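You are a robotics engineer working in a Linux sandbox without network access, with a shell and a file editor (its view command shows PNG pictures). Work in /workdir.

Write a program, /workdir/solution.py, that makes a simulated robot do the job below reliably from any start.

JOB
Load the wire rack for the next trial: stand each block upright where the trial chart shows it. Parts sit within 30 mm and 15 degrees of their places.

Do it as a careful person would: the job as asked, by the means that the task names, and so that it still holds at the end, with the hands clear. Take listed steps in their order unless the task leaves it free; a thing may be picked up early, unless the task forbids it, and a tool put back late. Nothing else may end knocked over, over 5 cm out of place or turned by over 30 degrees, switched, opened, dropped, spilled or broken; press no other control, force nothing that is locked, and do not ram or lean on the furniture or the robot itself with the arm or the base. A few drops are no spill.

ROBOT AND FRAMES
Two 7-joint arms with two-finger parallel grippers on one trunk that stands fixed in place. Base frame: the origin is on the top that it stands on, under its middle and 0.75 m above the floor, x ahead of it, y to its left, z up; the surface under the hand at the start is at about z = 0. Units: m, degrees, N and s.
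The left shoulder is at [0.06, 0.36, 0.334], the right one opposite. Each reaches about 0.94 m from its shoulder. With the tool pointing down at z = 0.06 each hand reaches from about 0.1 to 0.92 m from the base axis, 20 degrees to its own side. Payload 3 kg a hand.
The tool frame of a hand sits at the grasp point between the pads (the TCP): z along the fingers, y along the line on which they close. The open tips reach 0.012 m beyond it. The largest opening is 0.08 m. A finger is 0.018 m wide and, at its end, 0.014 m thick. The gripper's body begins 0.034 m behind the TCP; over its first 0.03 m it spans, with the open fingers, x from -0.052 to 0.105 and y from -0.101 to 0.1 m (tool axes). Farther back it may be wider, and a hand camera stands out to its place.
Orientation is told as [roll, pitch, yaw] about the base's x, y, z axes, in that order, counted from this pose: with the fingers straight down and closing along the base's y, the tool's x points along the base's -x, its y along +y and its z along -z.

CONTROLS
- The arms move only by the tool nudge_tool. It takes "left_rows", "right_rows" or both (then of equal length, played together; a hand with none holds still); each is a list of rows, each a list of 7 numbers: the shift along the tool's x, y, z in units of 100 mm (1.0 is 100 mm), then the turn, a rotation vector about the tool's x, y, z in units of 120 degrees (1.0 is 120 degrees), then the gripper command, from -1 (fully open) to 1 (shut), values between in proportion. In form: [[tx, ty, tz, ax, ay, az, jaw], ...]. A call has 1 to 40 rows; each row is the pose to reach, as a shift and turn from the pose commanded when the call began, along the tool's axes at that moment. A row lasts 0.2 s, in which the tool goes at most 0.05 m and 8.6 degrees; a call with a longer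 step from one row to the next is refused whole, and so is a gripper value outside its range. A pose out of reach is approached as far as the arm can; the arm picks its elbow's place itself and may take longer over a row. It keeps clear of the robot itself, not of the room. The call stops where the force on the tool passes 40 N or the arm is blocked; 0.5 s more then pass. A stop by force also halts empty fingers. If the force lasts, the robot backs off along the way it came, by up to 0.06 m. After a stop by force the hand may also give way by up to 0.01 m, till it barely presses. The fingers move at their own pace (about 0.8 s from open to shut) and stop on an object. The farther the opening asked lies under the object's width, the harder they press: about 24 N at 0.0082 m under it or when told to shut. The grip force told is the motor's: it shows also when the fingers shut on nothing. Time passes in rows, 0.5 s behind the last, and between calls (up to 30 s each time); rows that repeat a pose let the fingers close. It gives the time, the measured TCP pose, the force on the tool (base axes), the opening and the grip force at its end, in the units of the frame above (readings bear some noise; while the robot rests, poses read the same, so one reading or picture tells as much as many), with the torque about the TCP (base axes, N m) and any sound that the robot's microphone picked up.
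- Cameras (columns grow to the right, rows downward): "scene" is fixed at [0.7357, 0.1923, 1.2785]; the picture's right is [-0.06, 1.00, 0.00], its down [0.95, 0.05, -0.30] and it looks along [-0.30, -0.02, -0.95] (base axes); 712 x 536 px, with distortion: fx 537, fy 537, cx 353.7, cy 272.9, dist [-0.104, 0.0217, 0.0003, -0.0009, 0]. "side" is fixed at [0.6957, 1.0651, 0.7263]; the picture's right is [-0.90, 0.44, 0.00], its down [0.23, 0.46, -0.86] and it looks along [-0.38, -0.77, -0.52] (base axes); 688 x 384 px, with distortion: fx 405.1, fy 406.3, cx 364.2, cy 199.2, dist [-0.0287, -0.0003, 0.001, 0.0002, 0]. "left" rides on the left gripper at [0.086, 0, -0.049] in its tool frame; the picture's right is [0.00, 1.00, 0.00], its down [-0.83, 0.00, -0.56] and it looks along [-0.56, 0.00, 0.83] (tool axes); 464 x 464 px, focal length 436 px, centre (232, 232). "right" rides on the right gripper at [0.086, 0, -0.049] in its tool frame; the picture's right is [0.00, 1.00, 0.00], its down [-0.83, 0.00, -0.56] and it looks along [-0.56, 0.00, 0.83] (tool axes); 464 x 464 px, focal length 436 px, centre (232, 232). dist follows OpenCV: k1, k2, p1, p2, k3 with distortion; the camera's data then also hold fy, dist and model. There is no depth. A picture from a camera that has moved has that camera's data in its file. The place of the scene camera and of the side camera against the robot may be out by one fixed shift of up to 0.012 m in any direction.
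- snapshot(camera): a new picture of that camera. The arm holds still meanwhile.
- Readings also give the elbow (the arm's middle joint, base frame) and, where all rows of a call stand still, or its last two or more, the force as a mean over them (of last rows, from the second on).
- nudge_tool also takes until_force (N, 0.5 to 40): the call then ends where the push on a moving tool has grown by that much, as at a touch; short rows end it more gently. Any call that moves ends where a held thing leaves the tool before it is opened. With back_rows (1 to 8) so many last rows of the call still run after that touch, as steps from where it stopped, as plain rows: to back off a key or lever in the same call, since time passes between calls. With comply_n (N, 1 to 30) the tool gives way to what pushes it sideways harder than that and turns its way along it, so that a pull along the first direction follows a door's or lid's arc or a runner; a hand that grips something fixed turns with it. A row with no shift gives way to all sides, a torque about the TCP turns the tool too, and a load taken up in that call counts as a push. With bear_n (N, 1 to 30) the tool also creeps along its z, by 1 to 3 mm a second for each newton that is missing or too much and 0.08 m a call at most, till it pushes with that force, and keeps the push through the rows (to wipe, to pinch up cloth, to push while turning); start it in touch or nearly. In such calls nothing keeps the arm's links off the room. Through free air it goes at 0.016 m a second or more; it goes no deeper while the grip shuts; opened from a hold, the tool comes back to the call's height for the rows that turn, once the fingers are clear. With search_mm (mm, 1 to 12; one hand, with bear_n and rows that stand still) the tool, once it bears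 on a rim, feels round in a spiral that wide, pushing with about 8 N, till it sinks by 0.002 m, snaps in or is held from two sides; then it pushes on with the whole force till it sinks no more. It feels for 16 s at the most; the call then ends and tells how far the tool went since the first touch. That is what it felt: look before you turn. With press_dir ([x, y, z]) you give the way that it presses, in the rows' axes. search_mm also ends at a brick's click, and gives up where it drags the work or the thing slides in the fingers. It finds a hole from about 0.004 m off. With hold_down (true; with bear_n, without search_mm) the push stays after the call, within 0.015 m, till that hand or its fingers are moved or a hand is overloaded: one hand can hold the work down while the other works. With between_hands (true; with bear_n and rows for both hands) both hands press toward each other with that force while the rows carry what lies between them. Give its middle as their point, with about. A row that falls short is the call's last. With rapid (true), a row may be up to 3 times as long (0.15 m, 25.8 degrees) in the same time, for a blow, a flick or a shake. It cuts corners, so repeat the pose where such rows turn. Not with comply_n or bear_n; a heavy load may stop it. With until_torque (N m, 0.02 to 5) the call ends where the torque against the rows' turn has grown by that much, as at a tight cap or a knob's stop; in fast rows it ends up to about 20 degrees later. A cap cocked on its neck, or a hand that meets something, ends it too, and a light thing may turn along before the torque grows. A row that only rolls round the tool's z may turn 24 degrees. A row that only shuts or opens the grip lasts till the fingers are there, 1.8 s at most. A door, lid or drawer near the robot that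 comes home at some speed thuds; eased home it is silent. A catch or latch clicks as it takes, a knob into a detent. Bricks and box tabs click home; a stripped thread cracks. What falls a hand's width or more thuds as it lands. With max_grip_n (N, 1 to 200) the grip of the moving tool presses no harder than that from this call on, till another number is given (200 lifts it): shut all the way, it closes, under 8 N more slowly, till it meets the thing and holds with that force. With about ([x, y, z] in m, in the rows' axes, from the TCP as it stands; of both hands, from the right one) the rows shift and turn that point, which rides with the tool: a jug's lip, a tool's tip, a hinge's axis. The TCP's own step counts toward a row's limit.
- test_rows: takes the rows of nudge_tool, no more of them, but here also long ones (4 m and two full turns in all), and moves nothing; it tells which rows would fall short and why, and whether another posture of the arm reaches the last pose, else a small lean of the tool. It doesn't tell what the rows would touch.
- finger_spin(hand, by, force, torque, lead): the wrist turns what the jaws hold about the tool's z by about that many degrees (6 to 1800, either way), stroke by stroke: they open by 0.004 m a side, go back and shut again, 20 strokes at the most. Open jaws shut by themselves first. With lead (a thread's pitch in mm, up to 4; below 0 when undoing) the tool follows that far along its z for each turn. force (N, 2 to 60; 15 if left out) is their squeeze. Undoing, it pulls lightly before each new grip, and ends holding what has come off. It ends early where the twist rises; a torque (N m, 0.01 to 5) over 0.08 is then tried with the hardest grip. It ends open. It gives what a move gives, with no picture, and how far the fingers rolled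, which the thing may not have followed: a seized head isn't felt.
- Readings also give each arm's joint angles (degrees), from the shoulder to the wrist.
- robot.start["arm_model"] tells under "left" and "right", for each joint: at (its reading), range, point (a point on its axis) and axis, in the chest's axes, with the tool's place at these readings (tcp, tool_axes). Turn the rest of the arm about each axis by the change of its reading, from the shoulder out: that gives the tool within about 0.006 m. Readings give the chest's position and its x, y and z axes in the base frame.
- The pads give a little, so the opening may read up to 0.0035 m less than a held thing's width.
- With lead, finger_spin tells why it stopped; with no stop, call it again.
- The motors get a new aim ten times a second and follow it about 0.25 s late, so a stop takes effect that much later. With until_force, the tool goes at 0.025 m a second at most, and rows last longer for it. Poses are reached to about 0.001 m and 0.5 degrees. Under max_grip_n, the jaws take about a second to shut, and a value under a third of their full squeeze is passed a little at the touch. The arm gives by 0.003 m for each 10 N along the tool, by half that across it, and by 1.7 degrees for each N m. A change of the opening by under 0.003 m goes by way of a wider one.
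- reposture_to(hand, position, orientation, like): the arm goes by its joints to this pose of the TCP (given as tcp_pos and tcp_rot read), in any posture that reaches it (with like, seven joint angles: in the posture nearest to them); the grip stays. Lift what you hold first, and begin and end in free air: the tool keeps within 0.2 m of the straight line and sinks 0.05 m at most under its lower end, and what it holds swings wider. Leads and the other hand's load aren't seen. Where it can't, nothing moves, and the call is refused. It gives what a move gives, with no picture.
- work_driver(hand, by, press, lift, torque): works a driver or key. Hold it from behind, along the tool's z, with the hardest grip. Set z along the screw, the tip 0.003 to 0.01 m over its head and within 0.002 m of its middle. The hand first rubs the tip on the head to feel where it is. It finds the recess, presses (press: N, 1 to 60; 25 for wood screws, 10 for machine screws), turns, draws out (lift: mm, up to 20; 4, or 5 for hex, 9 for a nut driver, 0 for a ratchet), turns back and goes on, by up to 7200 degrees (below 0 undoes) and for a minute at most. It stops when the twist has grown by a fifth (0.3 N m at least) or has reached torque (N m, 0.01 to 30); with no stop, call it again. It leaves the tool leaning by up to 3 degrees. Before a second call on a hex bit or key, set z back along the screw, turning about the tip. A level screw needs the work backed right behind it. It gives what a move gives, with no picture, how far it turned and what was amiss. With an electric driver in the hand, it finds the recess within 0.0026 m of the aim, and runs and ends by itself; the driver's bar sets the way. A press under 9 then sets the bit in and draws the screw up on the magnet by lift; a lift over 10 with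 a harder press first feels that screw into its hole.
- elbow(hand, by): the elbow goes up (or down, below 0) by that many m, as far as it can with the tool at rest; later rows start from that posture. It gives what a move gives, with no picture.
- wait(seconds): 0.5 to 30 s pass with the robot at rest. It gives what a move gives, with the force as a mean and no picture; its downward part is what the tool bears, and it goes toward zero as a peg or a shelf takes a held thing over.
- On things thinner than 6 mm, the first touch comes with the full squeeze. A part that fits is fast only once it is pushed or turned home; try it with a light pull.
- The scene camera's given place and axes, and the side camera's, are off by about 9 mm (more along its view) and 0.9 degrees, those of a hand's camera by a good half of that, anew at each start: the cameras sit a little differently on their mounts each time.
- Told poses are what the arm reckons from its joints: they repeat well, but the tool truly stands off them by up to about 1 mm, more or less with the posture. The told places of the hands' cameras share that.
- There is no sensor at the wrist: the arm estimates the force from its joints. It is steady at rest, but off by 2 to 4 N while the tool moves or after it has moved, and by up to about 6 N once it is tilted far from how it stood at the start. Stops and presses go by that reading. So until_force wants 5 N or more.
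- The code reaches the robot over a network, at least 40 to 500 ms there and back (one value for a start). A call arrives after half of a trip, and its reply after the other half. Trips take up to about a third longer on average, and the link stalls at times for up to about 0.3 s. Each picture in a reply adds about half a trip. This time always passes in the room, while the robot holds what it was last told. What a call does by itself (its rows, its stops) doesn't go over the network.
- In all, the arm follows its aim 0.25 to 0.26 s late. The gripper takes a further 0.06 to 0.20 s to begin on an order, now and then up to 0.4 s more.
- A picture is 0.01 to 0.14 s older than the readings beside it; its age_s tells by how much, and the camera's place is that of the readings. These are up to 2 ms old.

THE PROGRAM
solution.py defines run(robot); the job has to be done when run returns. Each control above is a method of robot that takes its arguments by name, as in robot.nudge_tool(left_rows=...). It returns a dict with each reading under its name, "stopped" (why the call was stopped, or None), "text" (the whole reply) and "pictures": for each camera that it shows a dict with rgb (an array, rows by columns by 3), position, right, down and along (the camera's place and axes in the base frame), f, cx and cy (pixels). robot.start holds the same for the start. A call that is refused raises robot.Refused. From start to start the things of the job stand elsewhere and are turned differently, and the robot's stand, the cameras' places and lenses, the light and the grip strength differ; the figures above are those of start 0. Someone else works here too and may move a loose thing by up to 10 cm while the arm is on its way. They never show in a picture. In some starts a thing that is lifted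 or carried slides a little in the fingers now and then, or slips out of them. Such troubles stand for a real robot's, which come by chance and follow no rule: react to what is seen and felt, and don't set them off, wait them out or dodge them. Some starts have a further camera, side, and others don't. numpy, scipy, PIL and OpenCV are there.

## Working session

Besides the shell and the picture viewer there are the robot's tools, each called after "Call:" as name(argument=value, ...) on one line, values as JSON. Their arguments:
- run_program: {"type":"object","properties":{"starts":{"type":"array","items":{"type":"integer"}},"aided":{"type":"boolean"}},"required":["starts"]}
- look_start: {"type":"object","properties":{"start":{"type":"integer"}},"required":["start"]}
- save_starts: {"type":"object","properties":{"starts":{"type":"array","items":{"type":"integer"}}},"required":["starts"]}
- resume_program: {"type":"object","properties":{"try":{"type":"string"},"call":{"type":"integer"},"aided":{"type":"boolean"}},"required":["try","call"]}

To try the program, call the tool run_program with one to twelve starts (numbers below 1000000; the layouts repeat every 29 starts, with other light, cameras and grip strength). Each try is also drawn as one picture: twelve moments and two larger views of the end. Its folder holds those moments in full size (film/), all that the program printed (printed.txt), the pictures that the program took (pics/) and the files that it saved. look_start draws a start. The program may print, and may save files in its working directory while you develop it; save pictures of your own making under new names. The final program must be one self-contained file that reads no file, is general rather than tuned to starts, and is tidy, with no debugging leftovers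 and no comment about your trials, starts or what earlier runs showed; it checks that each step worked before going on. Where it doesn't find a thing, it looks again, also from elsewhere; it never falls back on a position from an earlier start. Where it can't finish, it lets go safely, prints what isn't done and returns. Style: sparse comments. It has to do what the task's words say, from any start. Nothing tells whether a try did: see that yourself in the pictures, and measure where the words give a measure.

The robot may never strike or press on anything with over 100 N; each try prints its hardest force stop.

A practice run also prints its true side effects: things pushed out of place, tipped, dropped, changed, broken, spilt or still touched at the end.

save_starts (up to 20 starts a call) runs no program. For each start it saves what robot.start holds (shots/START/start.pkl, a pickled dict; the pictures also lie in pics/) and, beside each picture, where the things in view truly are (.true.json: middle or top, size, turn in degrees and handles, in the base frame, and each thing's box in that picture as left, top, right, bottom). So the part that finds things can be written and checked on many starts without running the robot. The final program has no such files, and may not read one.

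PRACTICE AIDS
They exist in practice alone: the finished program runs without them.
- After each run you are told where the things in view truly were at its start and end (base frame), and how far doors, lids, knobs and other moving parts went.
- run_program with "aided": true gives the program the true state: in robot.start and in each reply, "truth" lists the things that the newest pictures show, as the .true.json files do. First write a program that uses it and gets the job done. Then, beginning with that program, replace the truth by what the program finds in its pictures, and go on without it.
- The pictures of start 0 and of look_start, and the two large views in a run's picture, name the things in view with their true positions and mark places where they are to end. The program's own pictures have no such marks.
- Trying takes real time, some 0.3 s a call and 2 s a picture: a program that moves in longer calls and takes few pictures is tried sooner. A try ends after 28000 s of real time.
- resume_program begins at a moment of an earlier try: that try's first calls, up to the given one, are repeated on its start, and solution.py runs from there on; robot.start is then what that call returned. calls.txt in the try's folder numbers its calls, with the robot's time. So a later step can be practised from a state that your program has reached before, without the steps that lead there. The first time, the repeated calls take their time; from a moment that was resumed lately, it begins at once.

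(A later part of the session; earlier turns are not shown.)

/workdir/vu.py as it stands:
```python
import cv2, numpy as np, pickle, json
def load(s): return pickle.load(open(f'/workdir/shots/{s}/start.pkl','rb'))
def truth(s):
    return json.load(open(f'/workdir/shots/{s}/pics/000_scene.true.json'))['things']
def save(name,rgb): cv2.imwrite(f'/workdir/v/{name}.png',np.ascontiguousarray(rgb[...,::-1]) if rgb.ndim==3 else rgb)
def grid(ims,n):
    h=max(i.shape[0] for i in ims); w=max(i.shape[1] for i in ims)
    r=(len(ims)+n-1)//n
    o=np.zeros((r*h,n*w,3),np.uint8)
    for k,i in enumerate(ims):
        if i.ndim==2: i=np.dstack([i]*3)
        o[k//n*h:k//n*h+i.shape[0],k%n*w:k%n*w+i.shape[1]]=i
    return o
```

Call:
run_program(starts=[0,9,13,5,3,11])

```text
start 0: the program ran to its end; ended at 32 s after 22 calls; force stops 0; side effects: none; picture: runs/006_start0/film.png
truly, at the start (base frame, m): block middle [0.359, 0.031, 0.052], turned 130.0 degrees; block middle [0.333, 0.304, 0.052], turned 18.0 degrees; block middle [0.227, -0.211, 0.052], turned -79.0 degrees; block middle [0.562, 0.55, 0.052], turned 70.0 degrees; block middle [0.315, -0.181, 0.05], turned 170.0 degrees; block middle [0.218, 0.591, 0.054], turned -35.0 degrees; block middle [0.335, 0.404, 0.053], turned -92.0 degrees; block middle [0.519, 0.35, 0.265], turned 8.0 degrees; block middle [0.257, -0.087, 0.052], turned -36.0 degrees; block middle [0.408, 0.57, 0.05], turned -74.0 degrees; block middle [0.188, 0.442, 0.051], turned 43.0 degrees; block middle [0.114, -0.051, 0.052], turned -88.0 degrees; wire basket rack middle [0.523, 0.201, 0.24], turned 1.0 degrees
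truly, at the end (base frame, m): block middle [0.359, 0.031, 0.052], turned 130.0 degrees; block middle [0.333, 0.304, 0.052], turned 18.0 degrees; block middle [0.227, -0.211, 0.052], turned -79.0 degrees; block middle [0.562, 0.55, 0.052], turned 70.0 degrees; block middle [0.315, -0.181, 0.05], turned 170.0 degrees; block middle [0.218, 0.591, 0.054], turned -35.0 degrees; block middle [0.335, 0.404, 0.053], turned -92.0 degrees; block middle [0.519, 0.35, 0.265], turned 8.0 degrees; block middle [0.257, -0.087, 0.052], turned -36.0 degrees; block middle [0.408, 0.57, 0.05], turned -74.0 degrees; block middle [0.188, 0.442, 0.051], turned 43.0 degrees; block middle [0.114, -0.051, 0.052], turned -88.0 degrees
truly, parts that move: depth camera head turns from -27 (shut) to 10 (open) degrees: 0.3 at the start, 0.3 to 0.3 on the way, 0.3 at the end
None [(np.float64(0.0007), [-1.7, -13.7, -17.3, 89.9, -19.5, 134.4, -27.2]), (np.float64(0.0009), [38.9, -21.1, -46.6, 88.5, -24.4, 139.2, -15.0])]
None [(np.float64(0.0011), [2.8, -19.1, -1.2, 95.1, 0.9, 137.9, 2.2]), (np.float64(0.0009), [38.0, -22.2, -26.8, 95.1, -1.5, 138.0, 15.2])]
None [(np.float64(0.001), [7.9, -11.6, 14.4, 88.4, 20.7, 133.5, 31.6]), (np.float64(0.0001), [40.4, -11.8, -12.6, 89.2, 17.4, 131.4, 37.1])]
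None [(np.float64(0.0011), [7.6, -32.7, 12.1, 101.0, 9.3, 116.7, 21.3]), (np.float64(0.0007), [42.2, -32.1, -7.7, 101.6, -0.3, 115.1, 35.7])]
None [(np.float64(0.0016), [11.2, -39.3, -10.8, 105.6, -9.5, 118.8, -21.2]), (np.float64(0.0005), [46.0, -46.6, -24.5, 103.8, -20.2, 124.9, -1.3])]
None [(np.float64(0.0014), [34.6, -55.4, -20.6, 112.8, -24.4, 120.2, -79.9]), (np.float64(0.0007), [68.9, -67.5, -23.6, 109.5, -34.7, 134.5, -55.1])]
None [(np.float64(0.0008), [-26.7, -49.0, 12.3, 113.8, 14.1, 116.1, 67.9]), (np.float64(0.0008), [5.4, -47.0, -1.0, 114.7, 3.3, 112.5, 86.3])]
1798049971.588955 38.26006293296814

start 9: the program ran to its end; ended at 29 s after 22 calls; force stops 0; side effects: none; picture: runs/006_start9/film.png
truly, at the start (base frame, m): block middle [0.359, 0.001, 0.052], turned 89.0 degrees; block middle [0.359, -0.114, 0.052], turned 127.0 degrees; block middle [0.176, -0.265, 0.052], turned 137.0 degrees; block middle [0.519, 0.345, 0.052], turned -53.0 degrees; block middle [0.156, -0.202, 0.05], turned -64.0 degrees; block middle [0.373, 0.334, 0.054], turned 46.0 degrees; block middle [0.384, 0.128, 0.053], turned -174.0 degrees; block middle [0.519, 0.15, 0.265], turned 8.0 degrees; block middle [0.331, -0.245, 0.052], turned -131.0 degrees; block middle [0.344, 0.442, 0.05], turned 112.0 degrees; block middle [0.187, 0.007, 0.051], turned 128.0 degrees; block middle [0.372, 0.229, 0.052], turned 42.0 degrees; depth camera head middle [0.359, 0.756, 0.536], turned to 0.3 degrees (shut -27.0, open 10.0); depth camera middle [0.359, 0.764, 0.475], turned -1.0 degrees; back monitor screen middle [0.316, 0.773, 0.307], turned to 0.0 degrees (shut -12.0, open 4.0); wire basket rack middle [0.523, 0.001, 0.24], turned 1.0 degrees
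truly, at the end (base frame, m): block middle [0.359, 0.001, 0.052], turned 89.0 degrees; block middle [0.359, -0.114, 0.052], turned 127.0 degrees; block middle [0.176, -0.265, 0.052], turned 137.0 degrees; block middle [0.519, 0.345, 0.052], turned -53.0 degrees; block middle [0.156, -0.202, 0.05], turned -64.0 degrees; block middle [0.373, 0.334, 0.054], turned 46.0 degrees; block middle [0.384, 0.128, 0.053], turned -174.0 degrees; block middle [0.519, 0.15, 0.265], turned 8.0 degrees; block middle [0.331, -0.245, 0.052], turned -131.0 degrees; block middle [0.344, 0.442, 0.05], turned 112.0 degrees; block middle [0.187, 0.007, 0.051], turned 128.0 degrees; block middle [0.372, 0.229, 0.052], turned 42.0 degrees; depth camera head middle [0.359, 0.756, 0.536], turned to 0.3 degrees (shut -27.0, open 10.0)
truly, parts that move: depth camera head turns from -27 (shut) to 10 (open) degrees: 0.3 at the start, 0.3 to 0.3 on the way, 0.3 at the end; back monitor screen turns from -12 (shut) to 4 (open) degrees: 0 at the start, 0 to 0 on the way, 0 at the end
None [(np.float64(0.0009), [-18.8, -12.8, -3.5, 90.0, -17.9, 133.5, -30.8]), (np.float64(0.0007), [36.0, -19.9, -45.0, 88.6, -23.7, 138.6, -16.3])]
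None [(np.float64(0.0014), [-13.3, -19.9, 10.9, 95.6, 2.0, 138.0, -3.1]), (np.float64(0.0005), [36.0, -22.1, -25.4, 95.4, -1.4, 138.0, 14.3])]
None [(np.float64(0.0007), [-7.9, -12.9, 27.6, 88.1, 21.6, 134.6, 28.3]), (np.float64(0.0006), [38.6, -11.6, -11.0, 89.1, 17.6, 131.8, 36.7])]
None [(np.float64(0.0004), [-10.0, -35.4, 21.2, 100.5, 14.7, 118.8, 13.2]), (np.float64(0.0015), [40.7, -32.2, -6.8, 101.8, 0.0, 115.0, 35.3])]
None [(np.float64(0.0015), [-4.9, -38.5, -3.0, 106.0, -5.1, 117.6, -29.4]), (np.float64(0.0004), [44.5, -46.5, -24.0, 104.1, -19.8, 124.2, -2.4])]
None [(np.float64(0.0004), [17.8, -51.3, -16.1, 114.0, -18.2, 115.5, -90.1]), (np.float64(0.0005), [67.7, -66.9, -23.8, 109.4, -34.3, 134.1, -56.0])]
None [(np.float64(0.0017), [-43.2, -52.8, 17.9, 113.3, 19.6, 119.2, 57.4]), (np.float64(0.0005), [4.3, -46.8, -0.5, 114.6, 3.9, 112.8, 85.2])]
1798049999.6974547 33.19077682495117

start 13: the program ran to its end; ended at 20 s after 22 calls; force stops 0; side effects: none; picture: runs/006_start13/film.png
truly, at the start (base frame, m): block middle [0.206, 0.115, 0.052], turned -53.0 degrees; block middle [0.197, 0.272, 0.052], turned 112.0 degrees; block middle [0.208, -0.209, 0.052], turned 174.0 degrees; block middle [0.559, 0.387, 0.052], turned 93.0 degrees; block middle [0.253, -0.353, 0.05], turned 103.0 degrees; block middle [0.239, 0.454, 0.054], turned -134.0 degrees; block middle [0.371, 0.175, 0.053], turned -111.0 degrees; block middle [0.469, 0.028, 0.268], turned -37.0 degrees; block middle [0.363, -0.061, 0.052], turned 154.0 degrees; block middle [0.361, 0.263, 0.05], turned -167.0 degrees; block middle [0.339, 0.074, 0.051], turned -165.0 degrees; block middle [0.345, -0.178, 0.052], turned 19.0 degrees; wire basket rack middle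 [0.523, 0.051, 0.24], turned 1.0 degrees; table monitor screen middle [0.762, 0.107, 0.329], turned to 0.1 degrees (shut -12.0, open 4.0); depth camera head middle [0.359, 0.806, 0.536], turned to 0.3 degrees (shut -27.0, open 10.0); depth camera middle [0.359, 0.814, 0.475], turned -1.0 degrees
truly, at the end (base frame, m): block middle [0.206, 0.115, 0.052], turned -53.0 degrees; block middle [0.197, 0.272, 0.052], turned 112.0 degrees; block middle [0.208, -0.209, 0.052], turned 174.0 degrees; block middle [0.559, 0.387, 0.052], turned 93.0 degrees; block middle [0.253, -0.353, 0.05], turned 103.0 degrees; block middle [0.239, 0.454, 0.054], turned -134.0 degrees; block middle [0.371, 0.175, 0.053], turned -111.0 degrees; block middle [0.469, 0.028, 0.268], turned -37.0 degrees; block middle [0.363, -0.061, 0.052], turned 154.0 degrees; block middle [0.361, 0.263, 0.05], turned -167.0 degrees; block middle [0.339, 0.074, 0.051], turned -165.0 degrees; block middle [0.345, -0.178, 0.052], turned 19.0 degrees
truly, parts that move: table monitor screen turns from -12 (shut) to 4 (open) degrees: 0.1 at the start, 0.1 to 0.1 on the way, 0.1 at the end; depth camera head turns from -27 (shut) to 10 (open) degrees: 0.3 at the start, 0.3 to 0.3 on the way, 0.3 at the end; back monitor screen turns from -12 (shut) to 4 (open) degrees: 0 at the start, 0 to 0 on the way, 0 at the end
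None [(np.float64(0.0003), [-8.2, -13.3, -12.1, 90.1, -18.9, 133.9, -28.8]), (np.float64(0.0014), [15.3, -15.0, -30.8, 89.1, -21.0, 136.1, -23.5])]
None [(np.float64(0.0009), [-3.3, -19.2, 3.4, 95.3, 1.4, 138.0, 0.4]), (np.float64(0.0018), [19.7, -20.1, -13.7, 95.7, -0.4, 137.8, 8.3])]
None [(np.float64(0.0013), [2.1, -11.9, 19.3, 88.2, 20.9, 134.0, 30.3]), (np.float64(0.0015), [23.8, -11.4, 1.4, 88.8, 19.0, 132.6, 34.0])]
None [(np.float64(0.0006), [1.9, -33.6, 15.1, 101.2, 11.2, 117.0, 18.8]), (np.float64(0.0005), [25.0, -31.6, 2.4, 101.4, 4.4, 115.5, 28.8])]
None [(np.float64(0.001), [6.1, -38.9, -8.4, 105.7, -8.1, 118.4, -23.9]), (np.float64(0.0014), [28.3, -42.3, -18.6, 105.1, -14.4, 120.9, -12.2])]
None [(np.float64(0.0009), [28.2, -53.4, -19.0, 113.1, -22.2, 118.5, -83.8]), (np.float64(0.001), [51.2, -60.7, -23.2, 111.5, -29.8, 126.5, -68.2])]
None [(np.float64(0.0007), [-32.1, -50.0, 14.1, 113.6, 16.1, 117.0, 64.7]), (np.float64(0.0013), [-10.8, -47.3, 5.7, 114.2, 9.1, 114.1, 76.9])]
1798049997.5581868 26.854406118392944

start 5: the program ran to its end; ended at 24 s after 22 calls; force stops 0; side effects: none; picture: runs/006_start5/film.png
truly, at the start (base frame, m): block middle [0.374, -0.062, 0.052], turned -4.0 degrees; block middle [0.346, 0.323, 0.052], turned -7.0 degrees; block middle [0.284, 0.139, 0.052], turned -103.0 degrees; block middle [0.449, 0.641, 0.052], turned -131.0 degrees; block middle [0.136, -0.113, 0.05], turned -35.0 degrees; block middle [0.26, 0.46, 0.054], turned 154.0 degrees; block middle [0.085, 0.643, 0.053], turned -130.0 degrees; block middle [0.519, 0.45, 0.265], turned 8.0 degrees; block middle [0.187, 0.052, 0.052], turned 37.0 degrees; block middle [0.42, 0.734, 0.05], turned -175.0 degrees; block middle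 [0.313, 0.591, 0.051], turned -127.0 degrees; block middle [0.314, 0.033, 0.052], turned 168.0 degrees; wire basket rack middle [0.523, 0.301, 0.24], turned 1.0 degrees; table monitor power key middle [0.735, 0.111, 0.169], slid to -0.0 (shut 0.0, open 0.002)
truly, at the end (base frame, m): block middle [0.374, -0.062, 0.052], turned -4.0 degrees; block middle [0.346, 0.323, 0.052], turned -7.0 degrees; block middle [0.284, 0.139, 0.052], turned -103.0 degrees; block middle [0.449, 0.641, 0.052], turned -131.0 degrees; block middle [0.136, -0.113, 0.05], turned -35.0 degrees; block middle [0.26, 0.46, 0.054], turned 154.0 degrees; block middle [0.085, 0.643, 0.053], turned -130.0 degrees; block middle [0.519, 0.45, 0.265], turned 8.0 degrees; block middle [0.187, 0.052, 0.052], turned 37.0 degrees; block middle [0.42, 0.734, 0.05], turned -175.0 degrees; block middle [0.313, 0.591, 0.051], turned -127.0 degrees; block middle [0.314, 0.033, 0.052], turned 168.0 degrees
truly, parts that move: table monitor power key slides from 0 (shut) to 2 (open) mm: -0 at the start, -0 to -0 on the way, -0 at the end
None [(np.float64(0.0007), [-10.7, -13.1, -10.1, 90.1, -18.5, 133.9, -29.0]), (np.float64(0.0008), [26.4, -17.5, -38.8, 89.0, -22.2, 137.2, -19.8])]
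None [(np.float64(0.0008), [-5.5, -19.3, 5.1, 95.3, 1.3, 138.0, -0.5]), (np.float64(0.0014), [28.6, -20.9, -20.0, 95.5, -1.0, 137.9, 11.4])]
None [(np.float64(0.0006), [-0.1, -12.2, 21.1, 88.3, 21.2, 134.2, 29.8]), (np.float64(0.0013), [31.9, -11.5, -5.4, 89.1, 18.0, 132.1, 35.4])]
None [(np.float64(0.0002), [-0.2, -33.7, 16.4, 100.9, 11.7, 117.5, 17.8]), (np.float64(0.0005), [34.0, -31.7, -2.9, 101.5, 2.2, 115.2, 32.6])]
None [(np.float64(0.0012), [4.0, -39.0, -7.4, 105.9, -7.5, 118.1, -24.5]), (np.float64(0.0008), [37.2, -44.4, -21.8, 104.5, -17.3, 122.7, -6.7])]
None [(np.float64(0.0005), [25.4, -52.8, -18.3, 113.3, -21.0, 117.7, -85.9]), (np.float64(0.0009), [60.9, -64.4, -23.8, 110.5, -32.6, 130.5, -61.2])]
None [(np.float64(0.0011), [-34.4, -50.6, 14.9, 113.6, 17.0, 117.2, 62.9]), (np.float64(0.0008), [-1.8, -46.9, 1.9, 114.5, 5.9, 113.3, 81.9])]
1798049973.048986 32.170961141586304

start 3: the program ran to its end; ended at 19 s after 22 calls; force stops 0; side effects: none; picture: runs/006_start3/film.png
truly, at the start (base frame, m): block middle [0.324, -0.053, 0.052], turned -24.0 degrees; block middle [0.312, 0.413, 0.052], turned 8.0 degrees; block middle [0.152, -0.261, 0.052], turned 32.0 degrees; block middle [0.569, 0.36, 0.052], turned 161.0 degrees; block middle [0.287, -0.397, 0.05], turned 172.0 degrees; block middle [0.196, 0.419, 0.054], turned -45.0 degrees; block middle [0.214, 0.247, 0.053], turned 121.0 degrees; block middle [0.516, 0.149, 0.265], turned 10.0 degrees; block middle [0.265, -0.284, 0.052], turned -113.0 degrees; block middle [0.436, 0.34, 0.05], turned 20.0 degrees; block middle [0.358, 0.206, 0.051], turned -17.0 degrees; block middle [0.18, -0.148, 0.052], turned -115.0 degrees; table monitor power key middle [0.735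, -0.189, 0.169], slid to -0.0 (shut 0.0, open 0.002); depth camera head middle [0.359, 0.756, 0.536], turned to 0.3 degrees (shut -27.0, open 10.0); depth camera middle [0.359, 0.764, 0.475], turned -1.0 degrees; trial chart middle [0.633, -0.55, 0.124], turned -125.0 degrees
truly, at the end (base frame, m): block middle [0.324, -0.053, 0.052], turned -24.0 degrees; block middle [0.312, 0.413, 0.052], turned 8.0 degrees; block middle [0.152, -0.261, 0.052], turned 32.0 degrees; block middle [0.569, 0.36, 0.052], turned 161.0 degrees; block middle [0.287, -0.397, 0.05], turned 172.0 degrees; block middle [0.196, 0.419, 0.054], turned -45.0 degrees; block middle [0.214, 0.247, 0.053], turned 121.0 degrees; block middle [0.516, 0.149, 0.265], turned 10.0 degrees; block middle [0.265, -0.284, 0.052], turned -113.0 degrees; block middle [0.436, 0.34, 0.05], turned 20.0 degrees; block middle [0.358, 0.206, 0.051], turned -17.0 degrees; block middle [0.18, -0.148, 0.052], turned -115.0 degrees; depth camera head middle [0.359, 0.756, 0.536], turned to 0.3 degrees (shut -27.0, open 10.0)
truly, parts that move: table monitor power key slides from 0 (shut) to 2 (open) mm: -0 at the start, -0 to -0 on the way, -0 at the end; depth camera head turns from -27 (shut) to 10 (open) degrees: 0.3 at the start, 0.3 to 0.3 on the way, 0.3 at the end; back monitor screen turns from -12 (shut) to 4 (open) degrees: 0 at the start, 0 to 0 on the way, 0 at the end
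None [(np.float64(0.0006), [-4.0, -13.4, -15.4, 89.9, -19.4, 134.4, -27.7]), (np.float64(0.0004), [-10.1, -13.1, -10.6, 90.0, -18.6, 133.8, -28.8])]
None [(np.float64(0.0007), [0.7, -19.2, 0.5, 95.2, 1.1, 138.1, 1.5]), (np.float64(0.0011), [-4.8, -19.2, 4.8, 95.2, 1.4, 138.2, -0.3])]
None [(np.float64(0.0004), [5.8, -11.9, 16.2, 88.6, 20.5, 133.5, 30.8]), (np.float64(0.0012), [0.4, -12.3, 20.6, 88.5, 21.1, 134.1, 30.0])]
None [(np.float64(0.0009), [5.4, -33.1, 13.2, 101.3, 10.0, 116.6, 20.5]), (np.float64(0.001), [0.3, -33.7, 16.1, 101.1, 11.6, 117.2, 18.3])]
None [(np.float64(0.001), [9.3, -39.1, -10.0, 105.4, -8.9, 118.6, -22.2]), (np.float64(0.001), [4.7, -38.6, -7.8, 105.5, -7.6, 118.2, -24.6])]
None [(np.float64(0.0006), [32.2, -54.6, -20.1, 112.9, -23.5, 119.8, -81.6]), (np.float64(0.0005), [26.9, -53.4, -18.7, 113.4, -21.5, 117.9, -84.7])]
None [(np.float64(0.0009), [-28.9, -49.6, 13.1, 113.8, 14.8, 116.2, 66.3]), (np.float64(0.001), [-34.2, -50.7, 15.1, 113.7, 16.4, 117.1, 62.8])]
1798049976.0034337 29.688464641571045

start 11: the program ran to its end; ended at 32 s after 22 calls; force stops 0; side effects: none; picture: runs/006_start11/film.png
truly, at the start (base frame, m): block middle [0.318, 0.195, 0.052], turned -121.0 degrees; block middle [0.179, 0.557, 0.052], turned -57.0 degrees; block middle [0.248, 0.067, 0.052], turned 31.0 degrees; block middle [0.547, 0.714, 0.052], turned -48.0 degrees; block middle [0.214, -0.095, 0.05], turned 135.0 degrees; block middle [0.342, 0.55, 0.054], turned -166.0 degrees; block middle [0.173, 0.712, 0.053], turned -83.0 degrees; block middle [0.519, 0.55, 0.265], turned 8.0 degrees; block middle [0.294, 0.33, 0.052], turned 81.0 degrees; block middle [0.393, 0.739, 0.05], turned 32.0 degrees; block middle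 [0.169, 0.191, 0.051], turned -50.0 degrees; block middle [0.178, 0.464, 0.052], turned 74.0 degrees; wire basket rack middle [0.523, 0.401, 0.24], turned 1.0 degrees; table monitor screen middle [0.762, 0.457, 0.329], turned to 0.1 degrees (shut -12.0, open 4.0)
truly, at the end (base frame, m): block middle [0.318, 0.195, 0.052], turned -121.0 degrees; block middle [0.179, 0.557, 0.052], turned -57.0 degrees; block middle [0.248, 0.067, 0.052], turned 31.0 degrees; block middle [0.547, 0.714, 0.052], turned -48.0 degrees; block middle [0.214, -0.095, 0.05], turned 135.0 degrees; block middle [0.342, 0.55, 0.054], turned -166.0 degrees; block middle [0.173, 0.712, 0.053], turned -83.0 degrees; block middle [0.519, 0.55, 0.265], turned 8.0 degrees; block middle [0.294, 0.33, 0.052], turned 81.0 degrees; block middle [0.393, 0.739, 0.05], turned 32.0 degrees; block middle [0.169, 0.191, 0.051], turned -50.0 degrees; block middle [0.178, 0.464, 0.052], turned 74.0 degrees
truly, parts that move: table monitor screen turns from -12 (shut) to 4 (open) degrees: 0.1 at the start, 0.1 to 0.1 on the way, 0.1 at the end
None [(np.float64(0.0006), [-24.5, -13.0, 1.2, 90.3, -17.2, 133.0, -31.7]), (np.float64(0.0014), [30.8, -18.1, -41.7, 88.7, -23.1, 137.8, -18.7])]
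None [(np.float64(0.0005), [-18.6, -19.9, 14.8, 95.2, 2.3, 138.3, -4.9]), (np.float64(0.0008), [31.8, -21.5, -22.6, 95.3, -0.9, 137.9, 12.8])]
None [(np.float64(0.0013), [-16.0, -14.0, 33.8, 87.9, 22.8, 135.6, 26.5]), (np.float64(0.0008), [35.2, -11.5, -8.2, 89.1, 17.8, 131.7, 36.3])]
None [(np.float64(0.0008), [-16.2, -37.3, 23.7, 100.7, 17.1, 119.2, 9.9]), (np.float64(0.0006), [36.7, -31.9, -4.4, 101.7, 1.2, 115.1, 33.1])]
None [(np.float64(0.001), [-11.3, -38.3, 0.3, 105.8, -3.5, 117.4, -32.7]), (np.float64(0.0007), [39.4, -44.7, -22.6, 104.1, -18.0, 123.5, -5.4])]
None [(np.float64(0.0007), [11.7, -50.0, -13.8, 114.2, -16.2, 114.4, -93.8]), (np.float64(0.0009), [62.4, -65.2, -23.8, 110.5, -33.0, 131.3, -59.9])]
None [(np.float64(0.0013), [-48.3, -53.5, 19.3, 112.5, 21.2, 120.8, 54.0]), (np.float64(0.0004), [0.8, -47.0, 1.0, 114.6, 5.0, 112.9, 83.5])]
1798049973.2308042 39.14104413986206
```

```bash
cd /workdir; for d in $(ls -d runs/* | tail -6); do echo $d; tail -1 $d/printed.txt; done
```

```text
runs/006_start0
1798049971.588955 38.26006293296814
runs/006_start11
1798049973.2308042 39.14104413986206
runs/006_start13
1798049997.5581868 26.854406118392944
runs/006_start3
1798049976.0034337 29.688464641571045
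runs/006_start5
1798049973.048986 32.170961141586304
runs/006_start9
1798049999.6974547 33.19077682495117
```

```bash
cd /workdir; python3 -c "
from vu import *
for s in (9,13):
    S=pickle.load(open(f'runs/006_start{s}/shots.pkl','rb'))
    ims=[r['pictures'][c]['rgb'] for c,r in S if c!='scene']
    save(f's{s}',cv2.resize(grid(ims[:12],4),None,fx=0.8,fy=0.8,interpolation=cv2.INTER_AREA))
"
```

```text
(no output)
```

View /workdir/v/s9.png

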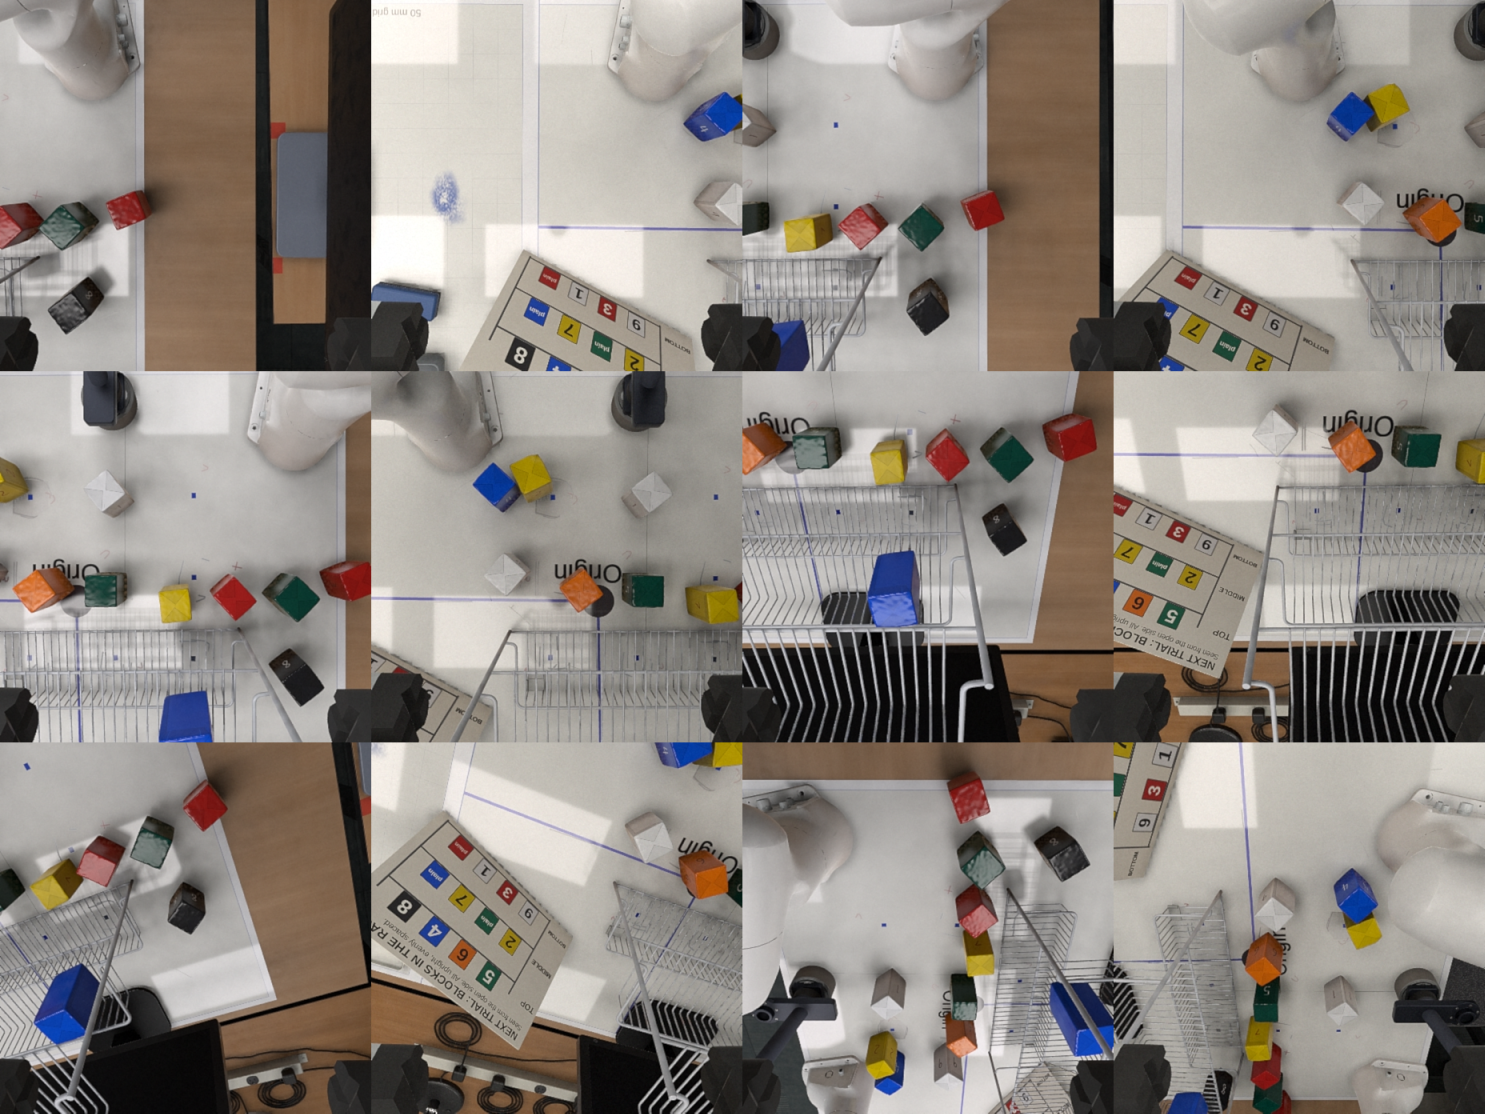

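View /workdir/v/s13.png

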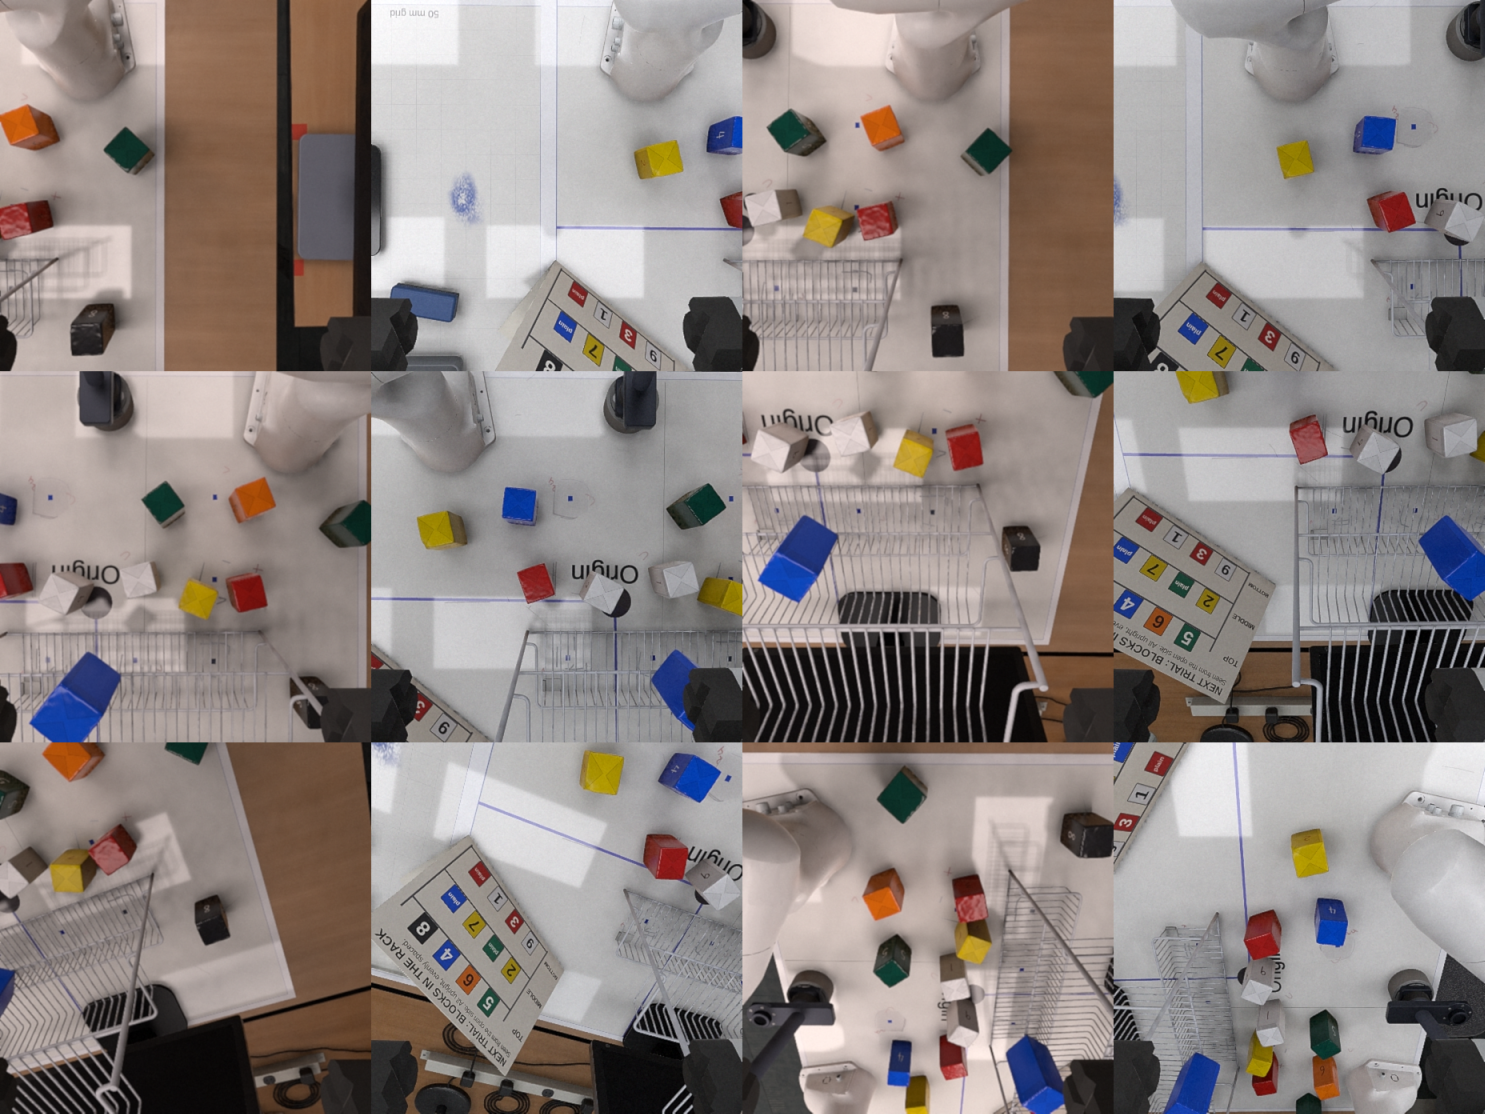

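```bash
cd /workdir; mkdir -p src; cat > src/a_geo.py <<'E'
"""Loads the wire rack with the blocks as the trial chart shows them."""
import itertools
import time

import cv2
import numpy as np
from scipy.optimize import linear_sum_assignment
from scipy.spatial.transform import Rotation

UP = np.array([0.0, 0.0, 1.0])
TOOL_DOWN = np.diag([-1.0, 1.0, -1.0])
BLOCK_HALF = np.array([0.0278, 0.0278, 0.0515])
CORNERS = np.array(list(itertools.product((-1, 1), repeat=3)), float)
EDGES = np.array([(a, b) for a, b in itertools.combinations(range(8), 2) if a ^ b in (1, 2, 4)])
EDGE_SIDES = (CORNERS[EDGES[:, 0]] + CORNERS[EDGES[:, 1]]) / 2


def dot(a, b):
    return (a * b).sum(-1)


def norm(v):
    return np.sqrt(dot(v, v))


def unit(v):
    return v / (norm(v)[..., None] + 1e-12)


def turn(axes, degrees):
    return Rotation.from_euler(axes, degrees, degrees=True).as_matrix()


def from_rotvec(v):
    return Rotation.from_rotvec(v).as_matrix()


def to_rotvec(R):
    return Rotation.from_matrix(R).as_rotvec()


def rotate(R, v):
    return (R @ v[..., None])[..., 0]


def inverse(R):
    return np.swapaxes(R, -1, -2)


class Box:
    def __init__(self, centre, axes=np.eye(3), half=BLOCK_HALF):
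        self.centre = np.array(centre, float)
        self.axes = np.array(axes, float)
        self.half = np.array(half, float)

    def corners(self):
        return self.world(CORNERS * self.half)

    def world(self, local):
        return self.centre + np.asarray(local) @ self.axes.T

    def local(self, world):
        return (np.asarray(world) - self.centre) @ self.axes

    def part(self, low, high):
        low, high = np.array(low), np.array(high)
        return Box(self.world((low + high) / 2), self.axes, abs(high - low) / 2)


def span(low, high):
    return Box((0, 0, 0)).part(low, high)


def stack(boxes):
    return (np.array([b.centre for b in boxes]), np.array([b.axes for b in boxes]),
            np.array([b.half for b in boxes]))


def box_gap(c1, R1, h1, c2, R2, h2):
    """Widest separating-axis gap between pairs of boxes; below 0 where they overlap."""
    R = inverse(R1) @ R2
    t = rotate(inverse(R1), c2 - c1)
    A = abs(R)
    gap = np.maximum((abs(t) - h1 - rotate(A, h2)).max(-1),
                     (abs(rotate(inverse(R), t)) - h2 - rotate(inverse(A), h1)).max(-1))
    i, j = [1, 2, 0], [2, 0, 1]
    reach = (h1[..., i, None] * A[..., j, :] + h1[..., j, None] * A[..., i, :]
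             + h2[..., None, i] * A[..., j] + h2[..., None, j] * A[..., i])
    apart = abs(t[..., j, None] * R[..., i, :] - t[..., i, None] * R[..., j, :]) - reach
    length = np.sqrt(np.maximum(1 - R * R, 1e-4))
    return np.maximum(gap, np.where(length > 0.05, apart / length, -1).max((-1, -2)))


def gap_between(a, b):
    return float(box_gap(a.centre, a.axes, a.half, b.centre, b.axes, b.half))


E
cat > src/b_arm.py <<'E'
UPPER, FORE, CROOK, WRIST, TOOL = 0.316, 0.384, 0.0825, 0.088, 0.207
CHAIN = [(0, 0, 0), (0, -1, 0), (0, 1, UPPER), (CROOK, 1, 0), (-CROOK, -1, FORE), (0, 1, 0), (WRIST, 1, 0)]
# link, centre in that link's frame, radius
LINK_BALLS = np.array([
    (1, 0, 0, 0.06, 0.068), (1, 0, 0, -0.06, 0.068), (1, 0, -0.08, 0.035, 0.066), (1, 0, -0.15, 0, 0.064),
    (2, 0, 0, -0.10, 0.062), (2, 0.035, 0.025, -0.055, 0.062), (2, 0.0825, 0.055, 0, 0.06),
    (3, 0, 0, 0.055, 0.06), (3, -0.04, 0.045, 0.03, 0.062), (3, -0.0825, 0.10, 0, 0.061),
    (4, 0, 0, -0.225, 0.06), (4, 0, 0.045, -0.18, 0.05), (4, 0, 0.075, -0.135, 0.038),
    (4, 0, 0.085, -0.09, 0.038), (4, 0, 0.088, -0.045, 0.042), (4, 0, 0.08, 0, 0.056),
    (5, 0, 0, -0.02, 0.053), (5, 0, 0, 0.015, 0.052), (5, 0.045, 0.015, 0.005, 0.052),
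    (5, 0.088, 0.05, 0, 0.05), (5, 0.088, 0.015, 0, 0.05), (5, 0.088, -0.015, 0, 0.048),
    (5, 0.088, -0.045, 0, 0.047), (5, 0.088, -0.075, 0, 0.046)])
HAND_BOXES = [span((-0.023, -0.101, -0.104), (0.023, 0.101, -0.034)),
              span((-0.052, -0.017, -0.088), (-0.02, 0.017, -0.047)),
              span((0.02, -0.014, -0.095), (0.06, 0.014, -0.055)),
              span((0.06, -0.016, -0.078), (0.106, 0.016, -0.038))]
CAMERA_AT = np.array([0.086, 0, -0.049])
CAMERA_LEAN = 34.1
OPEN = 0.08


def finger_boxes(opening):
    return [box for s in (-1, 1) for box in (
        span((-0.009, s * opening / 2, -0.012), (0.009, s * (opening / 2 + 0.015), 0.012)),
        span((-0.011, s * opening / 2, -0.034), (0.011, s * (opening / 2 + 0.027), -0.012)))]


class Arm:
    """Kinematics of one arm. Postures are in radians, with the same signs for both arms."""

    def __init__(self, name, start):
        self.name = name
        self.side = 1 if name == "left" else -1
        model = start["arm_model"][name]
        self.shoulder = np.array(start["chest position"]) + model["point"][0]
        self.signs = np.array([-self.side, 1, -self.side, -1, -self.side, -1, -self.side])
        limits = self.posture(np.array(model["range"]).T)
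        self.low, self.high = limits.min(0), limits.max(0)
        self.boxes = HAND_BOXES + [span((-0.033, 0, -0.142), (0.033, self.side * 0.092, -0.104))]

    def posture(self, reading):
        return np.radians(np.asarray(reading) * self.signs + [0, 0, 0, 0, 0, 180, 0])

    def reading(self, q):
        return (np.degrees(q) - [0, 0, 0, 0, 0, 180, 0]) * self.signs

    def frames(self, q):
        """Origins and axes of the seven links and the tool, for an array of postures."""
        x, y, z = (np.broadcast_to(v, q.shape[:-1] + (3,)) for v in np.eye(3))
        p, origins, axes = self.shoulder, [], []
        cos, sin = np.cos(q), np.sin(q)
        for i, (ahead, twist, along) in enumerate(CHAIN):
            if twist:
                y, z = twist * z, -twist * y
            p = p + ahead * x + along * z
            c, s = cos[..., i:i + 1], sin[..., i:i + 1]
            x, y = c * x + s * y, c * y - s * x
            origins.append(p)
            axes.append(np.stack([x, y, z], -1))
        origins.append(p + TOOL * z)
        axes.append(np.stack([-x, -y, z], -1))
        return np.stack(origins, -2), np.stack(axes, -3)

    def tool(self, q):
        origins, axes = self.frames(q)
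        return origins[..., 7, :], axes[..., 7, :, :]

    def balls(self, q):
        origins, axes = self.frames(q)
        link = LINK_BALLS[:, 0].astype(int)
        return origins[..., link, :] + rotate(axes[..., link, :, :], LINK_BALLS[:, 1:4])

    def hand(self, p, R, opening):
        return [Box(p + R @ b.centre, R, b.half) for b in self.boxes + finger_boxes(opening)]

    def column(self):
        x, y, z = self.shoulder
        return [span((x - 0.07, y - 0.07, 0), (x + 0.075, y + 0.07, 0.2)),
                span((x - 0.16, y - 0.098, 0), (x + 0.02, y + 0.098, 0.1))]


E
cat > src/c_see.py <<'E'
class View:
    """One picture with its camera, edge maps and the depth of the robot's own parts."""

    def __init__(self, camera, picture, mount, balls=(), boxes=()):
        self.camera, self.mount = camera, mount
        self.focal = np.array([picture["f"], picture.get("fy", picture["f"])])
        self.middle = np.array([picture["cx"], picture["cy"]]) - 0.5
        self.origin = np.array(picture["position"], float)
        self.told_axes = np.array([picture["right"], picture["down"], picture["along"]], float).T
        rgb = np.ascontiguousarray(picture["rgb"])
        if "dist" in picture:
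            K = np.array([[self.focal[0], 0, self.middle[0]], [0, self.focal[1], self.middle[1]], [0, 0, 1]])
            rgb = cv2.undistort(rgb, K, np.array(picture["dist"], float))
        self.rgb = rgb.astype(np.float32)
        self.size = np.array(rgb.shape[1::-1])
        self.log = cv2.GaussianBlur(np.log(self.rgb + 25), (0, 0), 0.9)
        gx, gy = (cv2.Sobel(self.log, cv2.CV_32F, *d) / 8 for d in ((1, 0), (0, 1)))
        xx, yy, xy = dot(gx, gx), dot(gy, gy), dot(gx, gy)
        floor = max(0.009 ** 2, 4 * float(np.percentile(xx + yy, 30)))
        self.grain = np.dstack([xx - yy, 2 * xy, xx + yy]) / (xx + yy + floor)[..., None]
        self.robot_depth = np.full(rgb.shape[:2], 9, np.float32)
        self.paint(self.robot_depth, balls, boxes)

    def pose(self):
        return self.origin + self.told_axes @ self.mount[:3], self.told_axes @ from_rotvec(self.mount[3:])

    def project(self, points):
        origin, axes = self.pose()
        seen = (points - origin) @ axes
        depth = seen[..., 2]
        return seen[..., :2] / np.maximum(depth, 0.01)[..., None] * self.focal + self.middle, depth

    def rays(self, pixels):
        flat = (pixels - self.middle) / self.focal
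        return np.concatenate([flat, np.ones_like(flat[..., :1])], -1) @ self.pose()[1].T

    def paint(self, depth_map, balls=(), boxes=(), grow=3):
        shapes = []
        for centre, radius in balls:
            ring = np.linspace(0, 2 * np.pi, 16, endpoint=False)[:, None]
            ray = centre - self.pose()[0]
            if norm(ray) > 1.2 * radius:
                a = unit(np.cross(ray, (0.3, 0.9, 0.1)))
                shapes.append(centre + radius * (np.cos(ring) * a + np.sin(ring) * np.cross(unit(ray), a)))
        for points in shapes + [b.corners() for b in boxes]:
            pixels, depth = self.project(points)
            if depth.min() > 0.01:
                hull = cv2.convexHull(np.clip(pixels, -5000, 5000).round().astype(np.int32))
                mask = np.zeros(depth_map.shape, np.uint8)
                cv2.fillConvexPoly(mask, hull, 1)
                cv2.polylines(mask, [hull], True, 1, 2 * grow)
                np.minimum(depth_map, depth.mean(), out=depth_map, where=mask > 0)
        return depth_map

    def index(self, pixels):
        whole = np.clip(pixels + 0.5, 0, self.size - 1).astype(np.int32)
        return whole[..., 1], whole[..., 0]

    def open_at(self, pixels, depth, depth_map=None, border=2):
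        depth_map = self.robot_depth if depth_map is None else depth_map
        inside = ((pixels >= border) & (pixels < self.size - 1 - border)).all(-1)
        return inside & (depth > 0.03) & (depth < depth_map[self.index(pixels)])

    def sees(self, points, others=()):
        free = self.open_at(*self.project(points))
        origin = self.pose()[0]
        for box in others:
            start = box.local(origin)
            ray = box.local(points) - start + 1e-12
            ends = np.stack([(-box.half - 0.002 - start) / ray, (box.half + 0.002 - start) / ray])
            near, far = ends.min(0).max(-1), ends.max(0).min(-1)
            free &= (near > far) | (near > 1) | (far < 0)
        return free

    def sample(self, image, pixels):
        flat = np.asarray(pixels, np.float32).reshape(-1, pixels.shape[-2], 2)
        values = cv2.remap(image, flat, None, cv2.INTER_LINEAR, borderMode=cv2.BORDER_REPLICATE)
        return values.reshape(pixels.shape[:-1] + image.shape[2:])


def faces_seen(eye, half):
    """For each edge of a box, how many of its two faces look toward an eye given in the box's frame."""
    return ((eye[..., None, :] * EDGE_SIDES > half) & (EDGE_SIDES != 0)).sum(-1)


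def outline_scores(views, centres, axes, half, blur, hidden=(), marks=(0.25, 0.75)):
    """How well boxes at these centres match the pictures' edges, and how much of them was in view."""
    total, weight = np.zeros(len(centres)), np.zeros(len(centres))
    offsets = (CORNERS * half) @ axes.T
    for view in views:
        pixel, depth = view.project(centres)
        near = np.flatnonzero((depth > 0.06) & (abs(pixel - view.middle) < view.size * 0.55).all(-1))
        if not len(near):
            continue
        grain, depth_map = view.prepared(blur, hidden)
        corners, depths = view.project(centres[near, None] + offsets)
        eye = (view.pose()[0] - centres[near]) @ axes
        faces = faces_seen(eye, half)
        a, b = corners[:, EDGES[:, 0]].astype(np.float32), corners[:, EDGES[:, 1]].astype(np.float32)
        d = b - a
        square = dot(d, d) + 1e-6
        cos2, sin2 = (d[..., 1] ** 2 - d[..., 0] ** 2) / square, -2 * d[..., 0] * d[..., 1] / square
        worth = np.array([0, 1, 0.4])[faces] * np.minimum(np.sqrt(square) / 25, 1) / len(marks) / 7
        for t in marks:
            at = a + t * d
            w = worth * view.open_at(at, depth[near, None], depth_map)
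            g = grain[view.index(at)]
            total[near] += dot(w, g[..., 0] * cos2 + g[..., 1] * sin2)
            weight[near] += w.sum(-1)
    return total, weight


E
cat > t4.py <<'E'
exec(''.join(open('/workdir/src/'+f).read() for f in('a_geo.py','b_arm.py','c_see.py')))
from vu import load,truth,save,grid,pickle
S=pickle.load(open('runs/004_start0/shots.pkl','rb'))
def overlay(pic,state,start,fx=2):
    v=View('x',pic,np.zeros(6)); im=cv2.resize(v.rgb.astype(np.uint8),None,fx=fx,fy=fx,interpolation=cv2.INTER_CUBIC)
    def px(p): return tuple(((p+0.5)*fx-0.5).round().astype(int).tolist())
    for h in('left','right'):
        A=Arm(h,start); q=A.posture(state[h+'_joint angles'])
        for c,r in zip(A.balls(q),LINK_BALLS[:,4]):
            u,d=v.project(c)
            if d>0.1: cv2.circle(im,px(u),int(r/d*v.focal[0]*fx),(255,0,0),1)
        for b in A.hand(*A.tool(q),0.08)+A.column():
            u,d=v.project(b.corners())
            if d.min()>0.02:
                for i,j in EDGES: cv2.line(im,px(u[i]),px(u[j]),(0,200,0),1)
    return im
if __name__=='__main__':
    ims=[]
    for s,c in((4,'side'),(2,'side'),(0,'scene'),(16,'scene')):
        d=load(s); ims.append(overlay(d['pictures'][c],d,d)[:560,300:1250])
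    save('a',grid(ims,2))
E
python3 t4.py
```

```text
(no output)
```

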